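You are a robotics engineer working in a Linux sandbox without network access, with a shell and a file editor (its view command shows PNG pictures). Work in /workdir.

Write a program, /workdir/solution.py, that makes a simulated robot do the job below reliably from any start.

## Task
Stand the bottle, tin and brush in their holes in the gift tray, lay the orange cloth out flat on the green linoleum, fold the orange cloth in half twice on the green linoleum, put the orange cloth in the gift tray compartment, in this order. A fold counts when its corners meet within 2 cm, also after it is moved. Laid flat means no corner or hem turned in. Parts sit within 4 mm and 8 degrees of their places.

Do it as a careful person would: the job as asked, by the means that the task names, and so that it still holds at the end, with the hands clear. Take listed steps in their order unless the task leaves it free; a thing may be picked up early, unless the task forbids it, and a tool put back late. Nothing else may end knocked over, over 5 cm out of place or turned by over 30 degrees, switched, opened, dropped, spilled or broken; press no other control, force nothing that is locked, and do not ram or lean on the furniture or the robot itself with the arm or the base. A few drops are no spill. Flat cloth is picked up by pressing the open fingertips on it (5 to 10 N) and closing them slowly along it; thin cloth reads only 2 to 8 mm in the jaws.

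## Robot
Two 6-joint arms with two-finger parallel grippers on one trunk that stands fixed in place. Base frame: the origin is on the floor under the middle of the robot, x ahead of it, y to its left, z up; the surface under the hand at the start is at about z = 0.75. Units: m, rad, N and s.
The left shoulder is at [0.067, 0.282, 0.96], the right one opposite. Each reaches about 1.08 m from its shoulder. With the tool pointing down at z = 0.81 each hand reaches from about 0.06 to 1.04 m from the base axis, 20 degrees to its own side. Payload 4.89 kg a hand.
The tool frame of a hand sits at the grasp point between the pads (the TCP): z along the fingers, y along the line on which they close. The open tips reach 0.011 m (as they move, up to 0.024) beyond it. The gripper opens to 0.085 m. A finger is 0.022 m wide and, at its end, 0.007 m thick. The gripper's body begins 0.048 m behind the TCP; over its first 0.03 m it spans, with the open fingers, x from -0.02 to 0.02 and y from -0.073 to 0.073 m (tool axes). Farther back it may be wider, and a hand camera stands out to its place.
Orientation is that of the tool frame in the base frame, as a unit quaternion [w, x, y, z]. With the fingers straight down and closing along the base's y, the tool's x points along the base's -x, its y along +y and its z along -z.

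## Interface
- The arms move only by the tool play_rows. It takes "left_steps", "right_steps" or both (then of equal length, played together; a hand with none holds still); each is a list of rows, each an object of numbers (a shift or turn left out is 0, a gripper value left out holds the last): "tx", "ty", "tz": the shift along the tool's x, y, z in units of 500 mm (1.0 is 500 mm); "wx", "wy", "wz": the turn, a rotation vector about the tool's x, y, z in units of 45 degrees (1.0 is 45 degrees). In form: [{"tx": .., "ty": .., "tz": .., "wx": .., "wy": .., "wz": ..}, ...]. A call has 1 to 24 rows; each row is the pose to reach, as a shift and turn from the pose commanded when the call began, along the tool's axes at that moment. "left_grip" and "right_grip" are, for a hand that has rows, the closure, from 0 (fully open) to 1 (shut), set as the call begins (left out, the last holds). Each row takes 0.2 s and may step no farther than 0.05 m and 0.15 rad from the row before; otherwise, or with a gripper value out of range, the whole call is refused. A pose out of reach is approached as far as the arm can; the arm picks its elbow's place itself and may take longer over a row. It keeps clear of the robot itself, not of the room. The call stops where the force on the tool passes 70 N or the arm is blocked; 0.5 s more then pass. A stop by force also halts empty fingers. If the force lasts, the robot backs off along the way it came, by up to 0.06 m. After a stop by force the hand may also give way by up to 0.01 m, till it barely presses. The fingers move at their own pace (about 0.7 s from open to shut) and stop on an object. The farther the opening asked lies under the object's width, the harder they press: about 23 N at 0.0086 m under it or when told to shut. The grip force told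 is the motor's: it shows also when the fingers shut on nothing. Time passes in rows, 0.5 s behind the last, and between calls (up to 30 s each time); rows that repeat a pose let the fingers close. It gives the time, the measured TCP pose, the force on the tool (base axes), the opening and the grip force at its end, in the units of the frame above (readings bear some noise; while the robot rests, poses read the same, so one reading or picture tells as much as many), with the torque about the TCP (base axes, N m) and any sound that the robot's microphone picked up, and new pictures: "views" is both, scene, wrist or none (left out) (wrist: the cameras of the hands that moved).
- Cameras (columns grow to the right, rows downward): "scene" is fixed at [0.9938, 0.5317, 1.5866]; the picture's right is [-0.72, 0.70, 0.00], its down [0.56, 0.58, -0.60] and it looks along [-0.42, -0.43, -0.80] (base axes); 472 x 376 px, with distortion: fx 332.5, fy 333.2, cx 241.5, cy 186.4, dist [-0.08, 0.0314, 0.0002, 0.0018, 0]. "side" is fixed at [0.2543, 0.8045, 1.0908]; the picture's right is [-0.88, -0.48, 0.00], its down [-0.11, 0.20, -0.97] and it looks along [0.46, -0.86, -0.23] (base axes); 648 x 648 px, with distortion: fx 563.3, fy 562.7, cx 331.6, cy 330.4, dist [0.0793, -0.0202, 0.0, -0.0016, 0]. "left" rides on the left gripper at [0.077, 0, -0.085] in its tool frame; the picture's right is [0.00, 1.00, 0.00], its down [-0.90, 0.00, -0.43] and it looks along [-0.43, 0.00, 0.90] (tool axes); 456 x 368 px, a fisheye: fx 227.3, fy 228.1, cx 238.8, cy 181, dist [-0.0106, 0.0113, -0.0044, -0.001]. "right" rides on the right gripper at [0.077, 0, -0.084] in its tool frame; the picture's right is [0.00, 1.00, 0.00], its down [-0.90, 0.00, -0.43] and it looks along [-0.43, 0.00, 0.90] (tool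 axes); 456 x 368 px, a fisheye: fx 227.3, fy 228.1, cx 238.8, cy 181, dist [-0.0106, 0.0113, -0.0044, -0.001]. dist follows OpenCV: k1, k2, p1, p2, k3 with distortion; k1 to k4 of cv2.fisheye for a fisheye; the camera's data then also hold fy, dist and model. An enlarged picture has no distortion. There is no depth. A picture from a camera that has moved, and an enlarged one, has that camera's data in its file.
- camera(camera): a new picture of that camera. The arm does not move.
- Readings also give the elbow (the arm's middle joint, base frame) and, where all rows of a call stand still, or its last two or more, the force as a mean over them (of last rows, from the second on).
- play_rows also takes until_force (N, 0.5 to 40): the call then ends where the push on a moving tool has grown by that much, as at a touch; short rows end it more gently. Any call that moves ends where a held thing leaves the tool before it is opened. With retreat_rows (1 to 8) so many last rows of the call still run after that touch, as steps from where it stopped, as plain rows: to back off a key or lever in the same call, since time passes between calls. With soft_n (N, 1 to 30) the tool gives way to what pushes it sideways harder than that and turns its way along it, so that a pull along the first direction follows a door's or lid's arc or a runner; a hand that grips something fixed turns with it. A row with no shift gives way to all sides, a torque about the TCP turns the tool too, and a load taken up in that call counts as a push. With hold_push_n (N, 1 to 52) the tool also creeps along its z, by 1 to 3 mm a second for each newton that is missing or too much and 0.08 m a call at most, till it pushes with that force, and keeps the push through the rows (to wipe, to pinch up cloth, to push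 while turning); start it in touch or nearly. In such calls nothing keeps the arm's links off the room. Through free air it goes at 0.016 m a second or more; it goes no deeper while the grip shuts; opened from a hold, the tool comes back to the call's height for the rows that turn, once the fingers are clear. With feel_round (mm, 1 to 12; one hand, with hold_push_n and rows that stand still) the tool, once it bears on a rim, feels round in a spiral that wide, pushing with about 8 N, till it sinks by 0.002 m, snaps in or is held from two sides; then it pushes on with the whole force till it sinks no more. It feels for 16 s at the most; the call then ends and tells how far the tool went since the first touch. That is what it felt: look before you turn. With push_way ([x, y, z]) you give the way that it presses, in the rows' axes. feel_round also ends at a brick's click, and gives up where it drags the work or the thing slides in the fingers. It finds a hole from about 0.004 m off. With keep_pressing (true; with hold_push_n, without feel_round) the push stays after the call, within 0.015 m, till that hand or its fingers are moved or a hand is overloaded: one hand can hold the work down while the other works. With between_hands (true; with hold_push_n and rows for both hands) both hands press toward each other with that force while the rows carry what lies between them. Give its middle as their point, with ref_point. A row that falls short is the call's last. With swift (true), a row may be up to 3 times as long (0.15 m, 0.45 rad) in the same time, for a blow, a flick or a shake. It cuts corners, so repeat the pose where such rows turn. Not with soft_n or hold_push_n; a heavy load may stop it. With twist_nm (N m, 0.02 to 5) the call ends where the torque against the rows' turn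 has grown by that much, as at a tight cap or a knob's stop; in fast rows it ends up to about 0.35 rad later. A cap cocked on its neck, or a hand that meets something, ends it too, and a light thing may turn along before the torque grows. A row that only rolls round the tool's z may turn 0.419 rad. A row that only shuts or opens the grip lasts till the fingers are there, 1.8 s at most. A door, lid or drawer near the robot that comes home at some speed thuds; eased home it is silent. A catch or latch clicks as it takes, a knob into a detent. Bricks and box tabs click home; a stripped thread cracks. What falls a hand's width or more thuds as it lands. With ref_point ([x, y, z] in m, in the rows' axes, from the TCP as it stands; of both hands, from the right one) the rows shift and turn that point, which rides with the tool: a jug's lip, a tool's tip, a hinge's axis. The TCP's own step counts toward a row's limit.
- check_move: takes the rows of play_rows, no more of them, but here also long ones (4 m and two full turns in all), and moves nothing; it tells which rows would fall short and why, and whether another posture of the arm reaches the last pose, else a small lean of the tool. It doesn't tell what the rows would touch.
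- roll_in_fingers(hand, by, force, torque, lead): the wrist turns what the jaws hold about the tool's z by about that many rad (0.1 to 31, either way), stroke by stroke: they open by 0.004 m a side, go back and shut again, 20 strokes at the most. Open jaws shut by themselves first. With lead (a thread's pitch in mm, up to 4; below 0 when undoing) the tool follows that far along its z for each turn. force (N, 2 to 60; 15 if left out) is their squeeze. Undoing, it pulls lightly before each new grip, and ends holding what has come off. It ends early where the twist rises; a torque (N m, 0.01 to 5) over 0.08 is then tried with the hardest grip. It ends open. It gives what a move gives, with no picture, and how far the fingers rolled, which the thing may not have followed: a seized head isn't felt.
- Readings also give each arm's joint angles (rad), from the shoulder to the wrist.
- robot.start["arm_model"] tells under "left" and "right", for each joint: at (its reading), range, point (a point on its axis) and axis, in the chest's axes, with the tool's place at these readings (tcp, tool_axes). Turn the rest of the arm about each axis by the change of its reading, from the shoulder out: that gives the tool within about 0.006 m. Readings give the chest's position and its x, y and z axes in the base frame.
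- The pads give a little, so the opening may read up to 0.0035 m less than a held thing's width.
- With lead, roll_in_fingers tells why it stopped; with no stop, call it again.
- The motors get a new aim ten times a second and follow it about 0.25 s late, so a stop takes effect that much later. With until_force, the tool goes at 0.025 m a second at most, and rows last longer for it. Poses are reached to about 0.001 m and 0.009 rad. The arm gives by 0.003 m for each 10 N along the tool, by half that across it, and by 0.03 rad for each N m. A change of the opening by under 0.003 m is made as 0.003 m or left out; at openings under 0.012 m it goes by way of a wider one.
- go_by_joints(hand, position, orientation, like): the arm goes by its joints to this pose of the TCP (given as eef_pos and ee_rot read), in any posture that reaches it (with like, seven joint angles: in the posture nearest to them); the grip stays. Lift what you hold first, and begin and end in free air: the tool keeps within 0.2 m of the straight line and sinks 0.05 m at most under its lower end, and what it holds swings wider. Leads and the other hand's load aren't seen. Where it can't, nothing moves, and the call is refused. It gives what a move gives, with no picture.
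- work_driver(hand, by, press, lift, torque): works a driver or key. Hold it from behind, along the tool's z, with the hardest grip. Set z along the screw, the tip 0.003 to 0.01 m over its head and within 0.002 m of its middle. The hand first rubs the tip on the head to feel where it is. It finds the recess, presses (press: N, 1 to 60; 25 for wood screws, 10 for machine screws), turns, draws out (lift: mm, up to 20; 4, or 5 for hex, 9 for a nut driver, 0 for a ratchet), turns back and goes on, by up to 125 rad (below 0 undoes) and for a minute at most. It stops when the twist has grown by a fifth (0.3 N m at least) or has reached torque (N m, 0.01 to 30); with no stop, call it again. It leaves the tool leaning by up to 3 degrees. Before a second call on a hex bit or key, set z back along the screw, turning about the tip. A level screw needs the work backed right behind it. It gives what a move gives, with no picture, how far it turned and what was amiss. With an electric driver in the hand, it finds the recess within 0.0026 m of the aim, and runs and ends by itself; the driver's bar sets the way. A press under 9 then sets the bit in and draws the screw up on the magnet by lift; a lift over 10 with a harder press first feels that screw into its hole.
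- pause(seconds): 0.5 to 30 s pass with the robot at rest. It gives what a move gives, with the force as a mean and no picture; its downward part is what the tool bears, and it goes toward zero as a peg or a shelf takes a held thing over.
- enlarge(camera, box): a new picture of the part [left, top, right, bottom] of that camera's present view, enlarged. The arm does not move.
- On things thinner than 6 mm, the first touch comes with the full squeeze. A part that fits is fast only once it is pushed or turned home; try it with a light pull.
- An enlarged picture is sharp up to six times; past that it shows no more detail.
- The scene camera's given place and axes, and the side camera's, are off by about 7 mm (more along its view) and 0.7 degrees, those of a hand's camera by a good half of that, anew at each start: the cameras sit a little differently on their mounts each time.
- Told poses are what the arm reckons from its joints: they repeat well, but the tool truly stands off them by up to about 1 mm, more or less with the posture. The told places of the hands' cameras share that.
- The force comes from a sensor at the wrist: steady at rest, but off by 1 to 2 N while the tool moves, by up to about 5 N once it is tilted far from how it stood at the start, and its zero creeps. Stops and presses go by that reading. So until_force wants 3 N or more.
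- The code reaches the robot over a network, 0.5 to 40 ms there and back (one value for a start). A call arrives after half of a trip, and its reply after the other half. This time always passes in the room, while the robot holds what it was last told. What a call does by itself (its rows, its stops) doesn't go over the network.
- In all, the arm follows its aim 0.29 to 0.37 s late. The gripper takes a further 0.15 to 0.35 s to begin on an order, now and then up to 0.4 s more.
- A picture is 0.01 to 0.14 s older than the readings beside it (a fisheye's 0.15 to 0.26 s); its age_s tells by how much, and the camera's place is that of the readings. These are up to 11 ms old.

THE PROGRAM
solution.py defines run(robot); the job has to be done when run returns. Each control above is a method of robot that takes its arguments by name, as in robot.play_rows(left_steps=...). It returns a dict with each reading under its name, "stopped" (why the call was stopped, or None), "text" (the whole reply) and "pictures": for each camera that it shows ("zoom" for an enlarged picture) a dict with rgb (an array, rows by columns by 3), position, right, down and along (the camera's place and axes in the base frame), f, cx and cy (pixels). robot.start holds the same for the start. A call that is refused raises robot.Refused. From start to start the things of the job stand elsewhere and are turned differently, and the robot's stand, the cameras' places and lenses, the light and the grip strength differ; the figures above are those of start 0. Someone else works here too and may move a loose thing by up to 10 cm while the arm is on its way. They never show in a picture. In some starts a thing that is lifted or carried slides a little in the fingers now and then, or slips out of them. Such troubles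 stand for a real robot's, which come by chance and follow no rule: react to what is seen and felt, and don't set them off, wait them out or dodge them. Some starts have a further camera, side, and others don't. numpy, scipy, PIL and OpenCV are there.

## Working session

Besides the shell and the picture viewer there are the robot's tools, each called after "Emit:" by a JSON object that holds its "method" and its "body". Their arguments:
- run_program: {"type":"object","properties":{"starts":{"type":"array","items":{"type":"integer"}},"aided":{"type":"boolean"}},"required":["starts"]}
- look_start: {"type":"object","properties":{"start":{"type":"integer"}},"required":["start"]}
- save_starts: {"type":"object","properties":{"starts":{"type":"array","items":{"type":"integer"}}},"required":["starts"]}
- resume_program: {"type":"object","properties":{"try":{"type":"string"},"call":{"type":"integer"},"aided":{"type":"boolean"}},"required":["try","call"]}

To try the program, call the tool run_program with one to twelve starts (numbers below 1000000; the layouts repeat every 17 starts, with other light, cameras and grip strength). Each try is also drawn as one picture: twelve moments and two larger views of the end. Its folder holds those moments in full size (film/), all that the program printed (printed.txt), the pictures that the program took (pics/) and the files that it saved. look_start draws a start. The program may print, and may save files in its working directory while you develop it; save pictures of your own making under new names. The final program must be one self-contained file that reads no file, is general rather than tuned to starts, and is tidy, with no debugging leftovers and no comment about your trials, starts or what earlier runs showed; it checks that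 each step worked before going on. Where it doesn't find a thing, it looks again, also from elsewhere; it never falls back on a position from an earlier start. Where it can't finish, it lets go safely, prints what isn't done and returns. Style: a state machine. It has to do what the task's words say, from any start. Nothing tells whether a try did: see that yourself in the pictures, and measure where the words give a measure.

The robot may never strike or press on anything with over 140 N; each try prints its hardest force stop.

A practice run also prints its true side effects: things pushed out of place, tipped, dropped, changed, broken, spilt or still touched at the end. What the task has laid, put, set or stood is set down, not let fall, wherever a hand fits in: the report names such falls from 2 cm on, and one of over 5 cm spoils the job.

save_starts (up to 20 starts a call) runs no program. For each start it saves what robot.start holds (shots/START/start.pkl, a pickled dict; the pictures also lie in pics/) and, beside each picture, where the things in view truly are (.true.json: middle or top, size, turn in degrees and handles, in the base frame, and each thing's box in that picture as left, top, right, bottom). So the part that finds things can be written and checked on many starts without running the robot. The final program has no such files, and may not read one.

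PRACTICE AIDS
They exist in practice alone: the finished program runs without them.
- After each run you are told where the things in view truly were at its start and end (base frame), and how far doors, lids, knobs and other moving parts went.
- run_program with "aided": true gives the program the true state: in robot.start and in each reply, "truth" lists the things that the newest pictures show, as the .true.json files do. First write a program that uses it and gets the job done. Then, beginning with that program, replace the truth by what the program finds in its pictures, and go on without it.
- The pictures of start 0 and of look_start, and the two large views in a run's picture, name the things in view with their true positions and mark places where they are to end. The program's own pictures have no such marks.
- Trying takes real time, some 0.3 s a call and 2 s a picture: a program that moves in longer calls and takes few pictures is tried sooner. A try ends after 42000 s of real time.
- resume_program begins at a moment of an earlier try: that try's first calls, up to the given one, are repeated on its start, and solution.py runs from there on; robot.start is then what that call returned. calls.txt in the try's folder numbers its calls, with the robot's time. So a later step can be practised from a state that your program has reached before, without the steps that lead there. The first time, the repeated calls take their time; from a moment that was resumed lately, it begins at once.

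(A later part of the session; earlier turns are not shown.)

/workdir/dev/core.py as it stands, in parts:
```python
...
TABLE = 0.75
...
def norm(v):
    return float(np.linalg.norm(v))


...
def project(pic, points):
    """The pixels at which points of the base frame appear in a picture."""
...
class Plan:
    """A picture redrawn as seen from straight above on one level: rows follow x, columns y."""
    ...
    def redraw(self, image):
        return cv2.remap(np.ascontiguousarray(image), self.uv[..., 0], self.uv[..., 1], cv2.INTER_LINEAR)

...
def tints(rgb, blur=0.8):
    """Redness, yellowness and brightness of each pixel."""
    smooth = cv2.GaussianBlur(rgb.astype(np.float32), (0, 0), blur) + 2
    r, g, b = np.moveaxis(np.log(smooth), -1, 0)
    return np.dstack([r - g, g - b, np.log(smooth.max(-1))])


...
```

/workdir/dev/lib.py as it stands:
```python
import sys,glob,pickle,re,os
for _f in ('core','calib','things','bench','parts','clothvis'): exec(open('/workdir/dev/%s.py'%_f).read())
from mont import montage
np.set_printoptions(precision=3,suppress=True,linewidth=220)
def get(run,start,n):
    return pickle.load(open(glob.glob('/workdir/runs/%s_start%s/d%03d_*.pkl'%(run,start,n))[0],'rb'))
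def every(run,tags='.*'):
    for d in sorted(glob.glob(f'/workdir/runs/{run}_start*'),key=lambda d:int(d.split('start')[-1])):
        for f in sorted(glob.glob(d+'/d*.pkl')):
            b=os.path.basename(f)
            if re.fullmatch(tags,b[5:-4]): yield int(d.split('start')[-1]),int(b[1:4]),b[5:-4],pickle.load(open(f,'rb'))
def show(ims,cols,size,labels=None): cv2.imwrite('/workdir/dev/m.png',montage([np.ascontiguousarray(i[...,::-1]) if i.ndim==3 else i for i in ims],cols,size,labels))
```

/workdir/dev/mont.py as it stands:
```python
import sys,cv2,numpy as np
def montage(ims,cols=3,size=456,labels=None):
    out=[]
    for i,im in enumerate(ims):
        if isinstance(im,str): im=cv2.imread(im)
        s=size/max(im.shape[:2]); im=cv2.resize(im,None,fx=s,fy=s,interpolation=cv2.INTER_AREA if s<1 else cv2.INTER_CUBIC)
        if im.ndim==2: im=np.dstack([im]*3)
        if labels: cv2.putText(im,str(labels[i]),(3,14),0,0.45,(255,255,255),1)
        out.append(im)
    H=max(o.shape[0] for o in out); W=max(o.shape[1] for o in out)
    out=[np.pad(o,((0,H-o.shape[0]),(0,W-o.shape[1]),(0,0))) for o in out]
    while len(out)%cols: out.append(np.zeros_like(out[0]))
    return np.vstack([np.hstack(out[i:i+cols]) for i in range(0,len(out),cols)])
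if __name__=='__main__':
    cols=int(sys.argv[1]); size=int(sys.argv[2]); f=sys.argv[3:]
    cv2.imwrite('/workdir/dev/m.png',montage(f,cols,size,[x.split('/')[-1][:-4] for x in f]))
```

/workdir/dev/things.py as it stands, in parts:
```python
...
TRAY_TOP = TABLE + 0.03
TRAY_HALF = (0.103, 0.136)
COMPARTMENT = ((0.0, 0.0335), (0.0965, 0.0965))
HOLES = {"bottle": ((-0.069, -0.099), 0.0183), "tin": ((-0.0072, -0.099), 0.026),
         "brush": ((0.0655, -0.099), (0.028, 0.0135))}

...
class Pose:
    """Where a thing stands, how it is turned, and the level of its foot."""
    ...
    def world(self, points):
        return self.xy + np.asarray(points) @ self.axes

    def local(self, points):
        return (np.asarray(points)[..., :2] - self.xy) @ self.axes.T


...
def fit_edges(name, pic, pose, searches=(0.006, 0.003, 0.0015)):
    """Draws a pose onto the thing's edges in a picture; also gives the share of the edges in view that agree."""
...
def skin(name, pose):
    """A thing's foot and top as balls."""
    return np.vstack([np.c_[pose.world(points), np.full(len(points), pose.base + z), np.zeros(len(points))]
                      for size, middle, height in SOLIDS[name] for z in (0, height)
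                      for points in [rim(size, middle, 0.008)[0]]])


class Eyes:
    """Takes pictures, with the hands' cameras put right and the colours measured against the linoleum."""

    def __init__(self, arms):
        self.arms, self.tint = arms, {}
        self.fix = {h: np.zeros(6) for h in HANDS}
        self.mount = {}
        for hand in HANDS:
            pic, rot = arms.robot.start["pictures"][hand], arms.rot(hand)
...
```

```bash
cd /workdir; for s in 17 22 25; do echo "== $s"; grep -n -A9 "^took" runs/009_start$s/log.txt | grep -v "fit\|loc" | cut -c1-190 | head -34; done
```

```text
== 17
30:took bottle ((0, 0.035), 0.15)
31-  23.0 {} [ 0.683 -0.079  0.855] [-0.5  0.5 -2.5] 0.0332 26.8 None 
34-  24.3 {} [ 0.686 -0.081  0.847] [ 0.3  0.6 -0.9] 0.0332 27.7 None 
35-  26.2 {'until_force': 4} [ 0.686 -0.081  0.831] [-0.3  0.9 -2.6] 0.0332 27.3 stopped in row 7 (right hand): the force on the tool changed by as much as was asked; the commanded pose now 
36-  44.4 {'hold_push_n': 9, 'feel_round': 5, 'push_way': [0.14943813247359922, 0.0, 0.9887710779360425]} [ 0.687 -0.075  0.812] [-4.8  2.2  7. ] 0.0332 27.0 None time: 44.4
37-  46.7 {'right_grip': 0.4490035169988277} [ 0.688 -0.075  0.812] [ 0.   1.  -0.5] 0.0473 0.0 None 
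38-  48.0 {} [ 0.689 -0.076  0.888] [ 0.3  0.9 -1. ] 0.0473 0.1 None 
39-  49.7 {'right_grip': 0.0, 'swift': True} [ 0.765 -0.081  0.943] [ 0.4  0.3 -0.9] 0.0853 0.0 None 
--
51:took tin ((0, 0.05), 0)
52-  59.2 {} [ 0.632 -0.18   0.852] [ 0.   0.8 -0.8] 0.0383 0.1 stopped in row 4 (right hand): the held thing left the tool; the commanded pose is now the measured one 
53-TROUBLE a move was stopped: stopped in row 4 (right hand): the held thing left the tool; the commanded pose is now the measured one
54-  60.6 {'right_grip': 0.003516998827666984} [ 0.632 -0.18   0.852] [-0.3  0.5 -0.7] 0.0848 0.1 None 
55-  61.9 {} [ 0.632 -0.18   0.953] [-0.6  0.5 -1.1] 0.0848 0.0 None 
57-  63.7 {'right_grip': 0.0, 'swift': True} [ 0.837 -0.118  1.055] [-0.2  0.6 -0.5] 0.0848 0.2 None 
--
68:took tin ((0, 0.05), 0)
69-  75.9 {} [ 0.722 -0.127  0.837] [ 0.1  1.1 -0.2] 0.0497 29.4 None 
72-  77.2 {} [ 0.72  -0.128  0.83 ] [-0.2  0.4 -0.8] 0.0497 29.9 None 
73-  79.3 {'until_force': 4} [ 0.721 -0.128  0.806] [-0.4  0.3  0.7] 0.0497 29.4 stopped in row 8 (right hand): the force on the tool changed by as much as was asked; the commanded pose now 
74-  81.0 {'right_grip': 0.2731535756154748} [ 0.721 -0.128  0.806] [-0.3  0.1 -0.6] 0.0616 0.1 None 
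75-  82.1 {} [ 0.721 -0.128  0.839] [-0.1  0.6 -1. ] 0.0616 0.1 None 
76-  83.2 {'right_grip': 0.0, 'swift': True} [ 0.785 -0.172  0.884] [-0.2  0.3 -1. ] 0.0853 0.0 None 
--
88:took brush ((1.5707963267948966, 0.06), 0)
89-  95.1 {} [ 0.759 -0.189  0.977] [-0.2  1.   0.4] 0.0483 0.1 stopped in row 15 (right hand): the held thing left the tool; the commanded pose is now the measured one 
90-TROUBLE a move was stopped: stopped in row 15 (right hand): the held thing left the tool; the commanded pose is now the measured one
91-  96.5 {'right_grip': 0.003516998827666984} [ 0.759 -0.189  0.977] [0.  1.4 0.5] 0.0853 0.1 None 
92-  97.8 {} [ 0.759 -0.189  1.077] [ 0.   0.8 -0.6] 0.0853 0.1 None 
94-  99.7 {'right_grip': 0.0, 'swift': True} [ 0.836 -0.119  1.054] [-0.2  0.6 -0.4] 0.0853 0.1 None 
== 22
30:took bottle ((0, 0.035), 0)
31-  23.0 {} [ 0.744 -0.182  0.853] [-0.1  0.  -0.2] 0.034 25.0 None 
36-  24.7 {} [ 0.743 -0.183  0.853] [0.5 0.6 0. ] 0.034 24.8 None 
--
60:took bottle ((0, 0.035), 0)
61-  43.2 {} [ 0.743 -0.183  0.853] [-0.1  0.1 -0.5] 0.034 25.8 None 
66-  44.8 {} [ 0.744 -0.185  0.854] [ 0.5  0.5 -0.8] 0.034 25.5 None 
--
87:took bottle ((0, 0.035), 0)
88-  60.9 {} [ 0.742 -0.183  0.854] [ 0.3  0.2 -0.3] 0.034 24.8 None 
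93-  62.6 {} [ 0.743 -0.184  0.853] [ 0.1 -0.3 -0.1] 0.034 24.4 None 
--
109:took tin ((0, 0.05), 0)
110-  76.6 {} [ 0.585 -0.269  0.915] [0.3 0.5 0.9] 0.0384 0.1 stopped in row 5 (right hand): the held thing left the tool; the commanded pose is now the measured one 
111-TROUBLE a move was stopped: stopped in row 5 (right hand): the held thing left the tool; the commanded pose is now the measured one
112-  78.3 {'right_grip': 0.003516998827666984} [ 0.585 -0.268  0.916] [0.1 1.1 0.9] 0.0848 0.0 None 
113-  79.6 {} [ 0.585 -0.269  1.015] [0.6 0.3 0.6] 0.0848 0.0 None 
115-  81.8 {'right_grip': 0.0, 'swift': True} [ 0.828 -0.072  1.054] [ 0.2 -0.1  0.2] 0.0848 0.1 None 
--
145:took tin ((0, 0.05), 0)
146-  107.1 {} [ 0.805 -0.171  0.837] [ 0.2 -0.8  0.4] 0.0496 25.3 None 
149-  108.4 {} [ 0.804 -0.171  0.831] [1.1 0.  0.1] 0.0496 25.7 None 
150-  110.8 {'until_force': 4} [ 0.804 -0.172  0.805] [0.6 0.5 1.9] 0.0496 26.2 stopped in row 9 (right hand): the force on the tool changed by as much as was asked; the commanded pose now l
151-  112.2 {'right_grip': 0.2731535756154748} [ 0.804 -0.172  0.805] [0.2 0.1 0.9] 0.0624 0.2 None 
152-  113.3 {} [ 0.804 -0.171  0.838] [ 0.2 -0.5  0. ] 0.0624 0.0 None 
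153-  115.1 {'right_grip': 0.0, 'swift': True} [ 0.881 -0.171  0.885] [ 0.5 -0.4  0.6] 0.0852 0.0 None 
--
165:took brush ((0, 0.028), 0)
166-  126.8 {} [ 0.876 -0.157  0.847] [0.7 0.1 0.7] 0.028 25.6 None 
171-TROUBLE the tray does not show clearly
172-  130.2 {'right_grip': 0.003516998827666984} [ 0.876 -0.156  0.847] [0.2 0.2 0.8] 0.0852 0.0 None 
173-  131.5 {} [ 0.876 -0.157  0.947] [ 0.7  0.  -0.1] 0.0852 0.1 None 
== 25
30:took bottle ((0, 0.035), 0)
31-  22.0 {} [ 0.794 -0.232  0.853] [ 0.2 -0.1 -1. ] 0.0333 38.4 None 
34-  23.2 {} [ 0.793 -0.234  0.845] [ 0.1 -0.3 -0.8] 0.0333 38.7 None 
35-  25.7 {'until_force': 4} [ 0.794 -0.234  0.815] [0.3 0.  0.4] 0.0333 38.3 stopped in row 10 (right hand): the force on the tool changed by as much as was asked; the commanded pose now li
36-  42.9 {'hold_push_n': 9, 'feel_round': 5, 'push_way': [0.0, 0.0, 1.0]} [ 0.799 -0.235  0.815] [0.5 4.9 6.8] 0.0333 38.9 None time: 42.9
37-  45.0 {'right_grip': 0.4490035169988277} [ 0.799 -0.235  0.815] [0.4 0.3 0. ] 0.0473 0.1 None 
38-  46.2 {} [ 0.799 -0.237  0.891] [ 0.2 -0.1 -0.3] 0.0473 0.2 None 
39-  47.3 {'right_grip': 0.0, 'swift': True} [ 0.871 -0.233  0.944] [-0.1  0.1 -0.1] 0.0853 0.0 None 
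--
51:took tin ((0, 0.05), 0)
52-  58.7 {} [ 0.859 -0.252  0.838] [ 0.2 -0.2 -0.3] 0.0496 42.4 None 
57-TROUBLE the tray does not show clearly
58-  60.9 {'right_grip': 0.003516998827666984} [ 0.859 -0.251  0.838] [ 0.4 -0.1  0.1] 0.0853 0.1 None 
59-  62.1 {} [ 0.858 -0.252  0.939] [ 0.1  0.1 -0.3] 0.0853 0.2 None 
--
102:took brush ((0, 0.028), 0)
103-  90.5 {} [ 0.787 -0.306  0.848] [0.5 0.2 0.2] 0.016 0.1 stopped in row 8 (right hand): the held thing left the tool; the commanded pose is now the measured one 
104-TROUBLE a move was stopped: stopped in row 8 (right hand): the held thing left the tool; the commanded pose is now the measured one
105-  92.3 {'right_grip': 0.003516998827666984} [ 0.787 -0.306  0.848] [0.4 0.1 0. ] 0.0853 0.1 None 
106-  93.6 {} [ 0.787 -0.306  0.949] [ 0.4 -0.2 -0.1] 0.0853 0.1 None 
108-  95.2 {'right_grip': 0.0, 'swift': True} [ 0.669 -0.269  0.895] [0.7 0.1 0.2] 0.0853 0.0 None 
111-  97.5 {'right_grip': 0.0, 'swift': True} [ 0.682 -0.341  1.055] [ 0.4 -0.1 -0.6] 0.0853 0.1 None 
```

```bash
cd /workdir; export PYTHONPATH=$PYTHONPATH:/workdir/dev:/workdir; python3 - <<'E'
from v import *
ims=[];lab=[];seen=set()
for s,n,t,d in every('010','look_closel'):
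    a=d['args']
    if s in seen or abs(a[1][1]-d['lino'][1])>0.1: continue
    tr=[x for x in d['truth'] if x['name']=='green linoleum'][0]; c=np.array(tr.get('top') or tr['centre'])[:2]
    P=Plan(d['pic'],(c[0]-0.205,c[1]),(0.03,0.15),TABLE,0.0005)
    if P.seen.mean()<0.7: continue
    seen.add(s); im=P.rgb.copy(); im[60,:20]=(255,0,0); ims.append(im); lab.append(str(s))
    T=P.redraw(tints(d['pic']['rgb'],0.6)); g=np.linalg.norm((T[3:]-T[:-3])*(2,2,1),axis=-1); g=np.where(P.seen[3:]&P.seen[:-3],g,np.nan)
    pr=np.nanmedian(g,1); x=(np.arange(len(pr))+1.5)*0.5-30
    pk=[i for i in range(1,len(pr)-1) if pr[i]>pr[i-1] and pr[i]>=pr[i+1] and pr[i]>0.06]
    print(s,d['lino']-c,[(x[i],round(float(pr[i]),2)) for i in pk])
cv2.imwrite('dev/m.png',np.vstack([np.hstack(ims[i:i+2]) for i in range(0,len(ims)-1,2)])[...,::-1])
E
```

```text
34 [-0.    -0.001] [(np.float64(-3.75), 0.26), (np.float64(14.75), 0.42)]
35 [-0.001 -0.   ] [(np.float64(-5.25), 0.25), (np.float64(14.25), 0.4)]
36 [-0.003 -0.002] [(np.float64(-5.75), 0.33), (np.float64(13.75), 0.38), (np.float64(28.25), 0.62)]
38 [0.002 0.001] [(np.float64(-1.75), 0.38), (np.float64(16.75), 0.35)]
39 [-0.001 -0.001] [(np.float64(-3.75), 0.4), (np.float64(14.75), 0.37), (np.float64(23.75), 0.07), (np.float64(28.25), 0.12)]
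41 [ 0.002 -0.001] [(np.float64(-3.25), 0.42), (np.float64(15.75), 0.43)]
42 [ 0. -0.] [(np.float64(-2.25), 0.42), (np.float64(16.75), 0.39)]
43 [-0.001  0.   ] [(np.float64(-3.25), 0.38), (np.float64(15.75), 0.4)]
45 [-0.001 -0.002] [(np.float64(-3.75), 0.38), (np.float64(15.75), 0.36)]
```

View /workdir/dev/m.png

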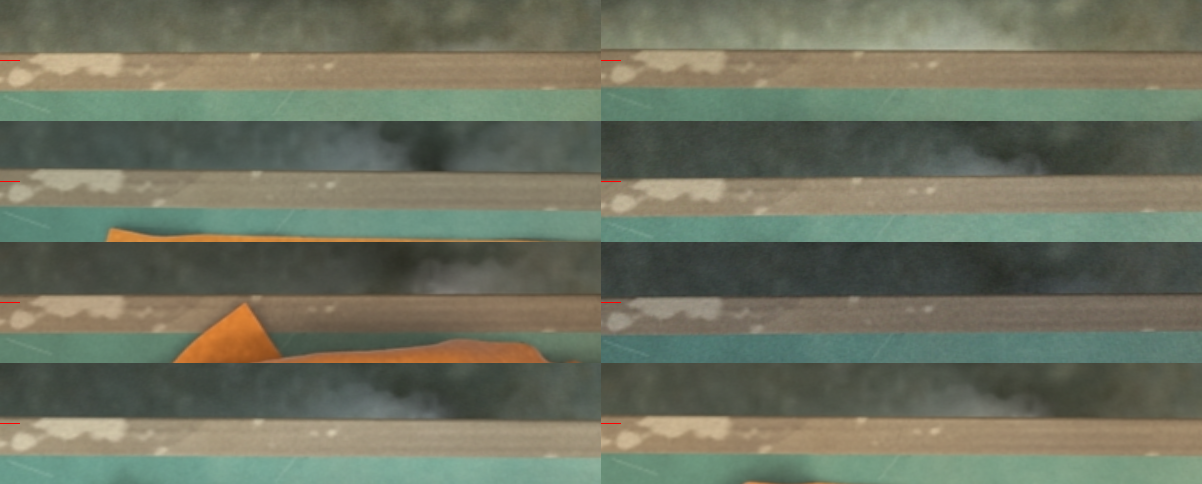

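```bash
cd /workdir; export PYTHONPATH=$PYTHONPATH:/workdir/dev:/workdir; grep -n "left 0\|l \[" runs/024_start41/log.txt | grep "r \[" | sed -n 3,12p | cut -c1-200
python3 - <<'E'
import re
p='dev/things.py'; s=open(p).read()
s=s.replace('''COMPARTMENT = ((0.0, 0.0335), (0.0965, 0.0965))
HOLES = {"bottle": ((-0.069, -0.099), 0.0183), "tin": ((-0.0072, -0.099), 0.026),
         "brush": ((0.0655, -0.099), (0.028, 0.0135))}''','''COMPARTMENT = ((0.0, 0.0332), (0.0962, 0.096))
HOLES = {"bottle": ((-0.0695, -0.1004), 0.0179), "tin": ((-0.0077, -0.1), 0.0257),
         "brush": ((0.0648, -0.1), (0.0273, 0.013))}''').replace("TRAY_HALF = (0.103, 0.136)","TRAY_HALF = (0.1027, 0.1358)")
s=s.replace('''class Eyes:''','''def hidden(pic, things):
    """The picture without the pixels that these things cover."""
    free = pic["free"].astype(np.uint8)
    for name, pose in things.items():
        balls = skin(name, pose)[:, :3]
        balls = balls[balls[:, 2] > TRAY_TOP - 0.03 * (pose.base < TABLE + 0.003) - 0.03]
        balls[:, 2] = np.maximum(balls[:, 2], TRAY_TOP)
        cv2.fillConvexPoly(free, cv2.convexHull(np.clip(project(pic, balls), -2e4, 2e4).astype(np.int32)), 0)
    return dict(pic, free=free > 0)


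class Eyes:''').replace('''        balls = balls[balls[:, 2] > TRAY_TOP - 0.03 * (pose.base < TABLE + 0.003) - 0.03]\n''','')
open(p,'w').write(s)
E
cat > dev/t10.py <<'E'
from lib import *
N={'tray':'oak gift tray','bottle':'oil bottle','tin':'beeswax tin','brush':'wax brush'}
def tp(t): return Pose(t['centre'][:2],np.radians(t['yaw']),t['centre'][2]-t['size'][2]/2)
R={}
for s,n,t,d in every('009','(wide|close)r'):
    T={x['name']:x for x in d['truth']}
    if n<16 or N['tray'] not in T: continue
    pic=d['pic']; tr=tp(T[N['tray']]); tr.base=TABLE
    P={k:tp(T[N[k]]) for k in HOLES if N[k] in T and T[N[k]].get('tilt',0)<10}
    p2=hidden(pic,P)
    pose,sc=fit_edges('tray',p2,Pose(tr.xy+(0.002,-0.002),tr.yaw),(0.008,0.004,0.002))
    _,bad=fit_edges('tray',p2,Pose(tr.xy+(0.03,-0.02),tr.yaw),(0.008,0.004,0.002))
    _,bad2=fit_edges('tray',p2,Pose(tr.world((0.0,0.03)),tr.yaw),(0.008,0.004,0.002))
    e=tr.local(pose.xy)*1000
    if norm(pic['position'][:2]-tr.xy)<0.25: R.setdefault(s,[]).append('%s%d:%.2f/%.2f(%.1f,%.1f)'%(t[0],n,sc,max(bad,bad2),*e))
for s in R: print(s,' '.join(R[s][:17]))
E
python3 dev/t10.py
```

```text
8:  178.8 3 {'left_grip': 0.0, 'right_grip': 0.0, 'swift': True} l [0.645 0.13  1.002] F[ 0.1  0.  -0.3] w84.8 r [ 0.54  -0.18   1.039] F[-0.2 -0.3  0.5] w85.1 
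9:  181.2 5 {'left_grip': 0.32, 'right_grip': 0.32, 'swift': True} l [0.507 0.284 0.837] F[-0.8  0.9  1.5] w58.0 r [ 0.507 -0.017  0.838] F[-1.9 -1.7 -2.8] w58.5 
10:  182.9 5 {} l [0.524 0.238 0.749] F[-0.9  1.3  0.6] w58.0 r [0.524 0.028 0.749] F[-2.5 -1.  -2.7] w58.5 
11:  184.8 5 {'left_grip': 1.0, 'right_grip': 1.0} l [0.52  0.247 0.752] F[-1.  -4.4  6.4] w2.0 r [0.519 0.021 0.75 ] F[-1.8  3.7 -2.7] w2.0 
12:  190.4 24 {} l [0.742 0.243 0.804] F[-1.9 -3.7  0. ] w1.7 r [0.749 0.016 0.808] F[-1.7  2.2 -1. ] w1.7 
13:  191.7 3 {} l [0.766 0.243 0.769] F[-1.9 -3.7  0.5] w1.7 r [0.773 0.016 0.77 ] F[-2.1  1.8 -0.5] w1.7 
14:  193.1 1 {'left_grip': 0.84, 'right_grip': 0.84} l [0.766 0.244 0.769] F[-1.6 -0.7  0.1] w14.0 r [0.774 0.015 0.77 ] F[-2.1 -0.9 -0.5] w13.7 
15:  194.4 3 {} l [0.778 0.277 0.773] F[-1.7 -1.2  0.1] w13.7 r [ 0.787 -0.017  0.773] F[-1.9  0.3 -0.8] w13.7 
16:  195.5 2 {} l [0.779 0.278 0.843] F[-1.6 -1.2  0. ] w13.7 r [ 0.787 -0.018  0.843] F[-1.5 -0.4 -0.8] w13.7 
17:  198.3 10 {'left_grip': 0.0, 'right_grip': 0.0, 'swift': True} l [0.713 0.129 1.002] F[-0.2  0.2  0. ] w85.1 r [ 0.54  -0.181  1.038] F[ 0.1 -0.3  0. ] w85.1 
```

```bash
cd /workdir; ls; wc -l dev/*.py; cat dev/mk.sh; cat dev/core.py
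```

```text
dev
pics
runs
shots
solution.py
start0
   207 dev/b1.py
    73 dev/base.py
   152 dev/bench.py
    64 dev/c1.py
    60 dev/calib.py
   280 dev/cloth.py
   122 dev/clothvis.py
    21 dev/col.py
   285 dev/core.py
    30 dev/devutil.py
    14 dev/devutil2.py
    23 dev/e1.py
    16 dev/e2.py
    14 dev/e3.py
    28 dev/e4.py
    75 dev/expbase.py
    25 dev/fake.py
    92 dev/fold.py
    96 dev/fold_old.py
    36 dev/hooks.py
    41 dev/kin.py
    12 dev/lib.py
    17 dev/ls.py
    16 dev/mont.py
    41 dev/p1.py
   215 dev/parts.py
    34 dev/r1.py
    28 dev/r2.py
    43 dev/r3.py
     6 dev/r4.py
    61 dev/r5.py
    17 dev/r6.py
    14 dev/r7.py
    24 dev/r8.py
    30 dev/r8s.py
    20 dev/rbase.py
    29 dev/see.py
    20 dev/t1.py
    16 dev/t10.py
    13 dev/t2.py
    21 dev/t3.py
    23 dev/t4.py
    12 dev/t5.py
    21 dev/t6.py
    26 dev/t7.py
    19 dev/t8.py
    22 dev/t9.py
   243 dev/things.py
    22 dev/v.py
  2819 total
#!/bin/bash
cd /workdir/dev; cat core.py calib.py things.py bench.py parts.py clothvis.py cloth.py devutil2.py hooks.py "$@" > ../solution.py; python3 -m pyflakes ../solution.py 2>/dev/null | head
import time

import cv2
import numpy as np
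from scipy import ndimage
from scipy.optimize import least_squares
from scipy.spatial.transform import Rotation, Slerp

HANDS = ("left", "right")
UP = np.array([0.0, 0.0, 1.0])
DOWN = np.diag([-1.0, 1.0, -1.0])
FULL_OPENING = 0.0853
TABLE = 0.75


# ---------------------------------------------------------------- geometry

def unit(v):
    v = np.asarray(v, float)
    return v / (np.linalg.norm(v) + 1e-12)


def norm(v):
    return float(np.linalg.norm(v))


def heading(v):
    return float(np.arctan2(v[1], v[0]))


def way(angle):
    return np.array([np.cos(angle), np.sin(angle)])


def across(v):
    """The vector turned a quarter turn to the left."""
    return np.array([-v[1], v[0]])


def wrap(angle, period=2 * np.pi):
    return (angle + period / 2) % period - period / 2


def at(xy, z):
    return np.array([xy[0], xy[1], z], float)


def spin(rotvec):
    return Rotation.from_rotvec(rotvec).as_matrix()


def tool(yaw=0.0, pitch=0.0):
    """Fingers down, turned by yaw and swung forward by pitch about the line on which they close."""
    return spin(UP * yaw) @ spin([0, -pitch, 0]) @ DOWN


def leaned(rot, toward, angle):
    """The orientation with the fingers swung by angle toward a level direction."""
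    return spin(-angle * at(across(unit(toward)), 0)) @ rot


def facing(toward, dip, camera):
    """Fingers one over the other, pointing along a level direction and dipped; the camera to the left (1) or right (-1)."""
    return leaned(tool(heading(toward) - camera * np.pi / 2), toward, np.pi / 2 - dip)


def yaw_of(rot):
    return wrap(heading(rot[:, 1]) - np.pi / 2)


def turn_between(start, end):
    """The turn from one orientation to another in tool axes, the way round that the wrist can go."""
    turn = Rotation.from_matrix(start.T @ end).as_rotvec()
    swing = yaw_of(end) - yaw_of(start)
    if abs(swing) > 2 and (start @ turn)[2] * swing < 0:
        turn = turn * (1 - 2 * np.pi / norm(turn))
    return turn


def tip_reach(opening):
    """How far the finger tips stand out beyond the TCP at this opening."""
    return float(np.interp(opening, [0, 0.02, 0.038, 0.06, 0.08, 0.0853],
                           [0.0245, 0.0245, 0.023, 0.0193, 0.013, 0.011]))


def gripper_boxes(opening):
    """One half of the gripper as boxes: spans along the tool's x, y and z."""
    w, tip = opening / 2, tip_reach(opening)
    return [((-0.011, 0.011), (w, w + 0.007), (tip - 0.04, tip)),
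            ((-0.011, 0.011), (w, w + 0.015), (tip - 0.04, tip - 0.018)),
            ((-0.018, 0.018), (w, w + 0.030), (tip - 0.06, tip - 0.040)),
            ((-0.02, 0.02), (0, max(0.062, w + 0.031)), (-0.078, -0.048))]


def lattice(spans, spacing=0.01):
    axes = [np.linspace(low, high, int((high - low) / spacing) + 2) for low, high in spans]
    return np.stack(np.meshgrid(*axes), -1).reshape(-1, len(spans))


# ---------------------------------------------------------------- arms

class Arms:
    """Moves both arms in base coordinates and keeps the newest readings."""

    def __init__(self, robot):
        self.robot = robot
        self.last = robot.start
        self.moved = False
        self.links = {h: self._links(h) for h in HANDS}

    def _links(self, hand):
        model = self.robot.start["arm_model"][hand]
        point = np.array(model["point"]) + self.robot.start["chest position"]
        side = unit(model["axis"][1])
        flat = lambda v: norm(v - side * (v @ side))
        return dict(base=point[0], offset=float((point[6] - point[0]) @ side),
                    length=flat(point[3] - point[0]) + flat(point[4] - point[3]),
                    wrist=flat(point[6] - point[4] - UP * (point[6][2] - point[4][2])),
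                    hand=float(point[4][2] - model["tcp"][2] - self.robot.start["chest position"][2]))

    def _wrist(self, hand, pos, rot):
        """Where the forearm ends, the way from there to the wrist, and the way from the wrist to the tool's axis."""
        link = self.links[hand]
        wrist = np.asarray(pos) - link["hand"] * rot[:, 2]
        out = (wrist - link["base"])[:2]
        side = at(across(way(heading(out) - np.arcsin(np.clip(link["offset"] / norm(out), -1, 1)))), 0)
        ahead = unit(np.cross(rot[:, 2], side)) * link["wrist"]
        return wrist - link["offset"] * side - ahead, link["offset"] * side, ahead

    def spare_reach(self, hand, pos, rot):
        """How much farther the arm could stretch at this pose; below 0 it is out of reach."""
        return self.links[hand]["length"] - norm(self._wrist(hand, pos, rot)[0] - self.links[hand]["base"])

    def body(self, hand, pos, rot, opening):
        """The gripper, its camera and the wrist at a pose as balls: rows of x, y, z and radius."""
        half = np.vstack([lattice(box) for box in gripper_boxes(opening)])
        skin = np.c_[np.vstack([half, half * [1, -1, 1]]), np.zeros(2 * len(half))]
        core = [(0.077, 0, -0.095, 0.028), (0.045, 0, -0.1, 0.025)] + [(0, 0, -z, 0.045) for z in np.arange(0.1, 0.26, 0.03)]
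        balls = np.vstack([skin, core])
        balls[:, :3] = pos + balls[:, :3] @ rot.T
        end, side, ahead = self._wrist(hand, pos, rot)
        back = unit(at(self.links[hand]["base"] - end, 0))
        wrist = [end + side * t for t in np.arange(-0.2, 1.2, 0.15)] + [end + side + ahead / 2]
        wrist += [end + back * t for t in (0.04, 0.08, 0.12)]
        return np.vstack([balls, np.c_[wrist, np.full(len(wrist), 0.045)]])

    def pos(self, hand):
        return np.array(self.last[hand + "_eef_pos"], float)

    def rot(self, hand):
        w, x, y, z = self.last[hand + "_ee_rot"]
        return Rotation.from_quat([x, y, z, w]).as_matrix()

    def opening(self, hand):
        return float(self.last[hand + "_width"])

    def force(self, hand):
        return np.array(self.last[hand + "_force"], float)

    def tips(self, hand):
        return self.pos(hand) + self.rot(hand)[:, 2] * tip_reach(self.opening(hand))

    def call(self, name, **args):
        reply = getattr(self.robot, name)(**args)
        if "left_eef_pos" in reply:
            self.last = reply
        self.moved = name == "play_rows"
        return reply

    def _rows(self, hand, poses):
        pos, rot = self.pos(hand), self.rot(hand)
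        rows = []
        for p, r in poses:
            shift = rot.T @ (p - pos) / 0.5
            turn = Rotation.from_matrix(rot.T @ r).as_rotvec() / (np.pi / 4)
            rows.append(dict(zip(("tx", "ty", "tz", "wx", "wy", "wz"), map(float, np.r_[shift, turn]))))
        return rows

    @staticmethod
    def _grips(hands, opening):
        if opening is None:
            return {}
        if not isinstance(opening, dict):
            opening = dict.fromkeys(hands, opening)
        return {h + "_grip": float(np.clip(1 - w / FULL_OPENING, 0, 1)) for h, w in opening.items()}

    def go(self, *stops, step=0.047, rest=0, opening=None, **options):
        """Goes through the stops: dicts of hand -> (position, orientation or None), with a step of their own if given."""
        hands = [h for h in HANDS if any(h in stop for stop in stops)]
        now = {h: (self.pos(h), self.rot(h)) for h in hands}
        path = {h: [] for h in hands}
        for stop in stops:
            legs, count = {}, 0
            for h in hands:
                p, r = stop.get(h, now[h])
                p, r = np.asarray(p, float), now[h][1] if r is None else r
                turn = turn_between(now[h][1], r)
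                legs[h] = (now[h], p - now[h][0], turn)
                rows = max(norm(p - now[h][0]) / stop.get("step", step), norm(turn) / (0.3 if options.get("swift") else 0.14))
                count = max(count, int(np.ceil(rows - 0.01)))
                now[h] = (p, r)
            for h, ((p, r), shift, turn) in legs.items():
                path[h] += [(p + shift * k / count, r @ spin(turn * k / count)) for k in range(1, count + 1)]
        for h in hands:
            path[h] += [now[h]] * max(rest, not path[h])
        for first in range(0, len(path[hands[0]]), 24):
            rows = {h + "_steps": self._rows(h, path[h][first:first + 24]) for h in hands}
            reply = self.call("play_rows", **rows, **self._grips(hands, opening), **options)
            if reply.get("stopped"):
                break
            opening = None
        return reply

    def grip(self, hands, opening, rows=1, **options):
        steps = {h + "_steps": [{}] * rows for h in hands}
        return self.call("play_rows", **steps, **self._grips(hands, opening), **options)


# ---------------------------------------------------------------- pictures

def project(pic, points):
    """The pixels at which points of the base frame appear in a picture."""
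    d = np.asarray(points, float) - pic["position"]
    x, y, z = d @ pic["right"], d @ pic["down"], d @ pic["along"]
    k = pic.get("dist")
    if pic.get("model") == "fisheye":
        r = np.hypot(x, y) + 1e-12
        t = np.arctan2(r, z)
        t = t * np.polyval([k[3], k[2], k[1], k[0], 1], t * t)
        u, v = x / r * t, y / r * t
    else:
        z = np.maximum(z, 1e-3)
        u, v = x / z, y / z
        if k is not None:
            r2 = np.minimum(u * u + v * v, 4)
            gain = np.polyval([k[4], k[1], k[0], 1], r2)
            u, v = (u * gain + 2 * k[2] * u * v + k[3] * (r2 + 2 * u * u),
                    v * gain + k[2] * (r2 + 2 * v * v) + 2 * k[3] * u * v)
    return np.stack([pic["cx"] + pic["f"] * u, pic["cy"] + pic.get("fy", pic["f"]) * v], -1)


class Plan:
    """A picture redrawn as seen from straight above on one level: rows follow x, columns y."""

    def __init__(self, pic, centre, half, z, cell=0.001):
        half = np.broadcast_to(half, 2)
        self.origin, self.cell, self.z = np.asarray(centre[:2], float) - half, cell, z
        self.eye = np.asarray(pic["position"])
        rows, cols = np.mgrid[:int(2 * half[0] / cell) + 1, :int(2 * half[1] / cell) + 1]
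        self.xy = self.place(np.stack([cols, rows], -1))
        self.uv = project(pic, np.dstack([self.xy, np.full(rows.shape, z)])).astype(np.float32)
        self.rgb = self.redraw(pic["rgb"])
        self.seen = self.redraw(pic.get("free", np.ones(pic["rgb"].shape[:2])).astype(np.float32)) > 0.99

    def redraw(self, image):
        return cv2.remap(np.ascontiguousarray(image), self.uv[..., 0], self.uv[..., 1], cv2.INTER_LINEAR)

    def place(self, pixels):
        return self.origin + np.asarray(pixels, float)[..., ::-1] * self.cell

    def pixel(self, xy):
        return ((np.asarray(xy, float)[..., :2] - self.origin) / self.cell)[..., ::-1]

    def sample(self, image, xy):
        pixels = self.pixel(xy)
        return ndimage.map_coordinates(image.astype(np.float32), [pixels[..., 1].ravel(), pixels[..., 0].ravel()],
                                       order=1).reshape(pixels.shape[:-1])


def tints(rgb, blur=0.8):
    """Redness, yellowness and brightness of each pixel."""
    smooth = cv2.GaussianBlur(rgb.astype(np.float32), (0, 0), blur) + 2
    r, g, b = np.moveaxis(np.log(smooth), -1, 0)
    return np.dstack([r - g, g - b, np.log(smooth.max(-1))])


def free_view(pic, pos, rot, opening):
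    """The pixels of a hand's picture that its own gripper does not cover."""
    free = np.ones(pic["rgb"].shape[:2], np.uint8)
    for box in gripper_boxes(opening):
        grid = lattice(np.array(box) + [-0.002, 0.002])
        for side in (1, -1):
            pixels = np.clip(project(pic, pos + (grid * [1, side, 1]) @ rot.T), -2e4, 2e4)
            cv2.fillConvexPoly(free, cv2.convexHull(pixels.astype(np.int32)), 0)
    return (free > 0) & (cv2.blur(pic["rgb"].max(-1), (3, 3)) > 6)
```

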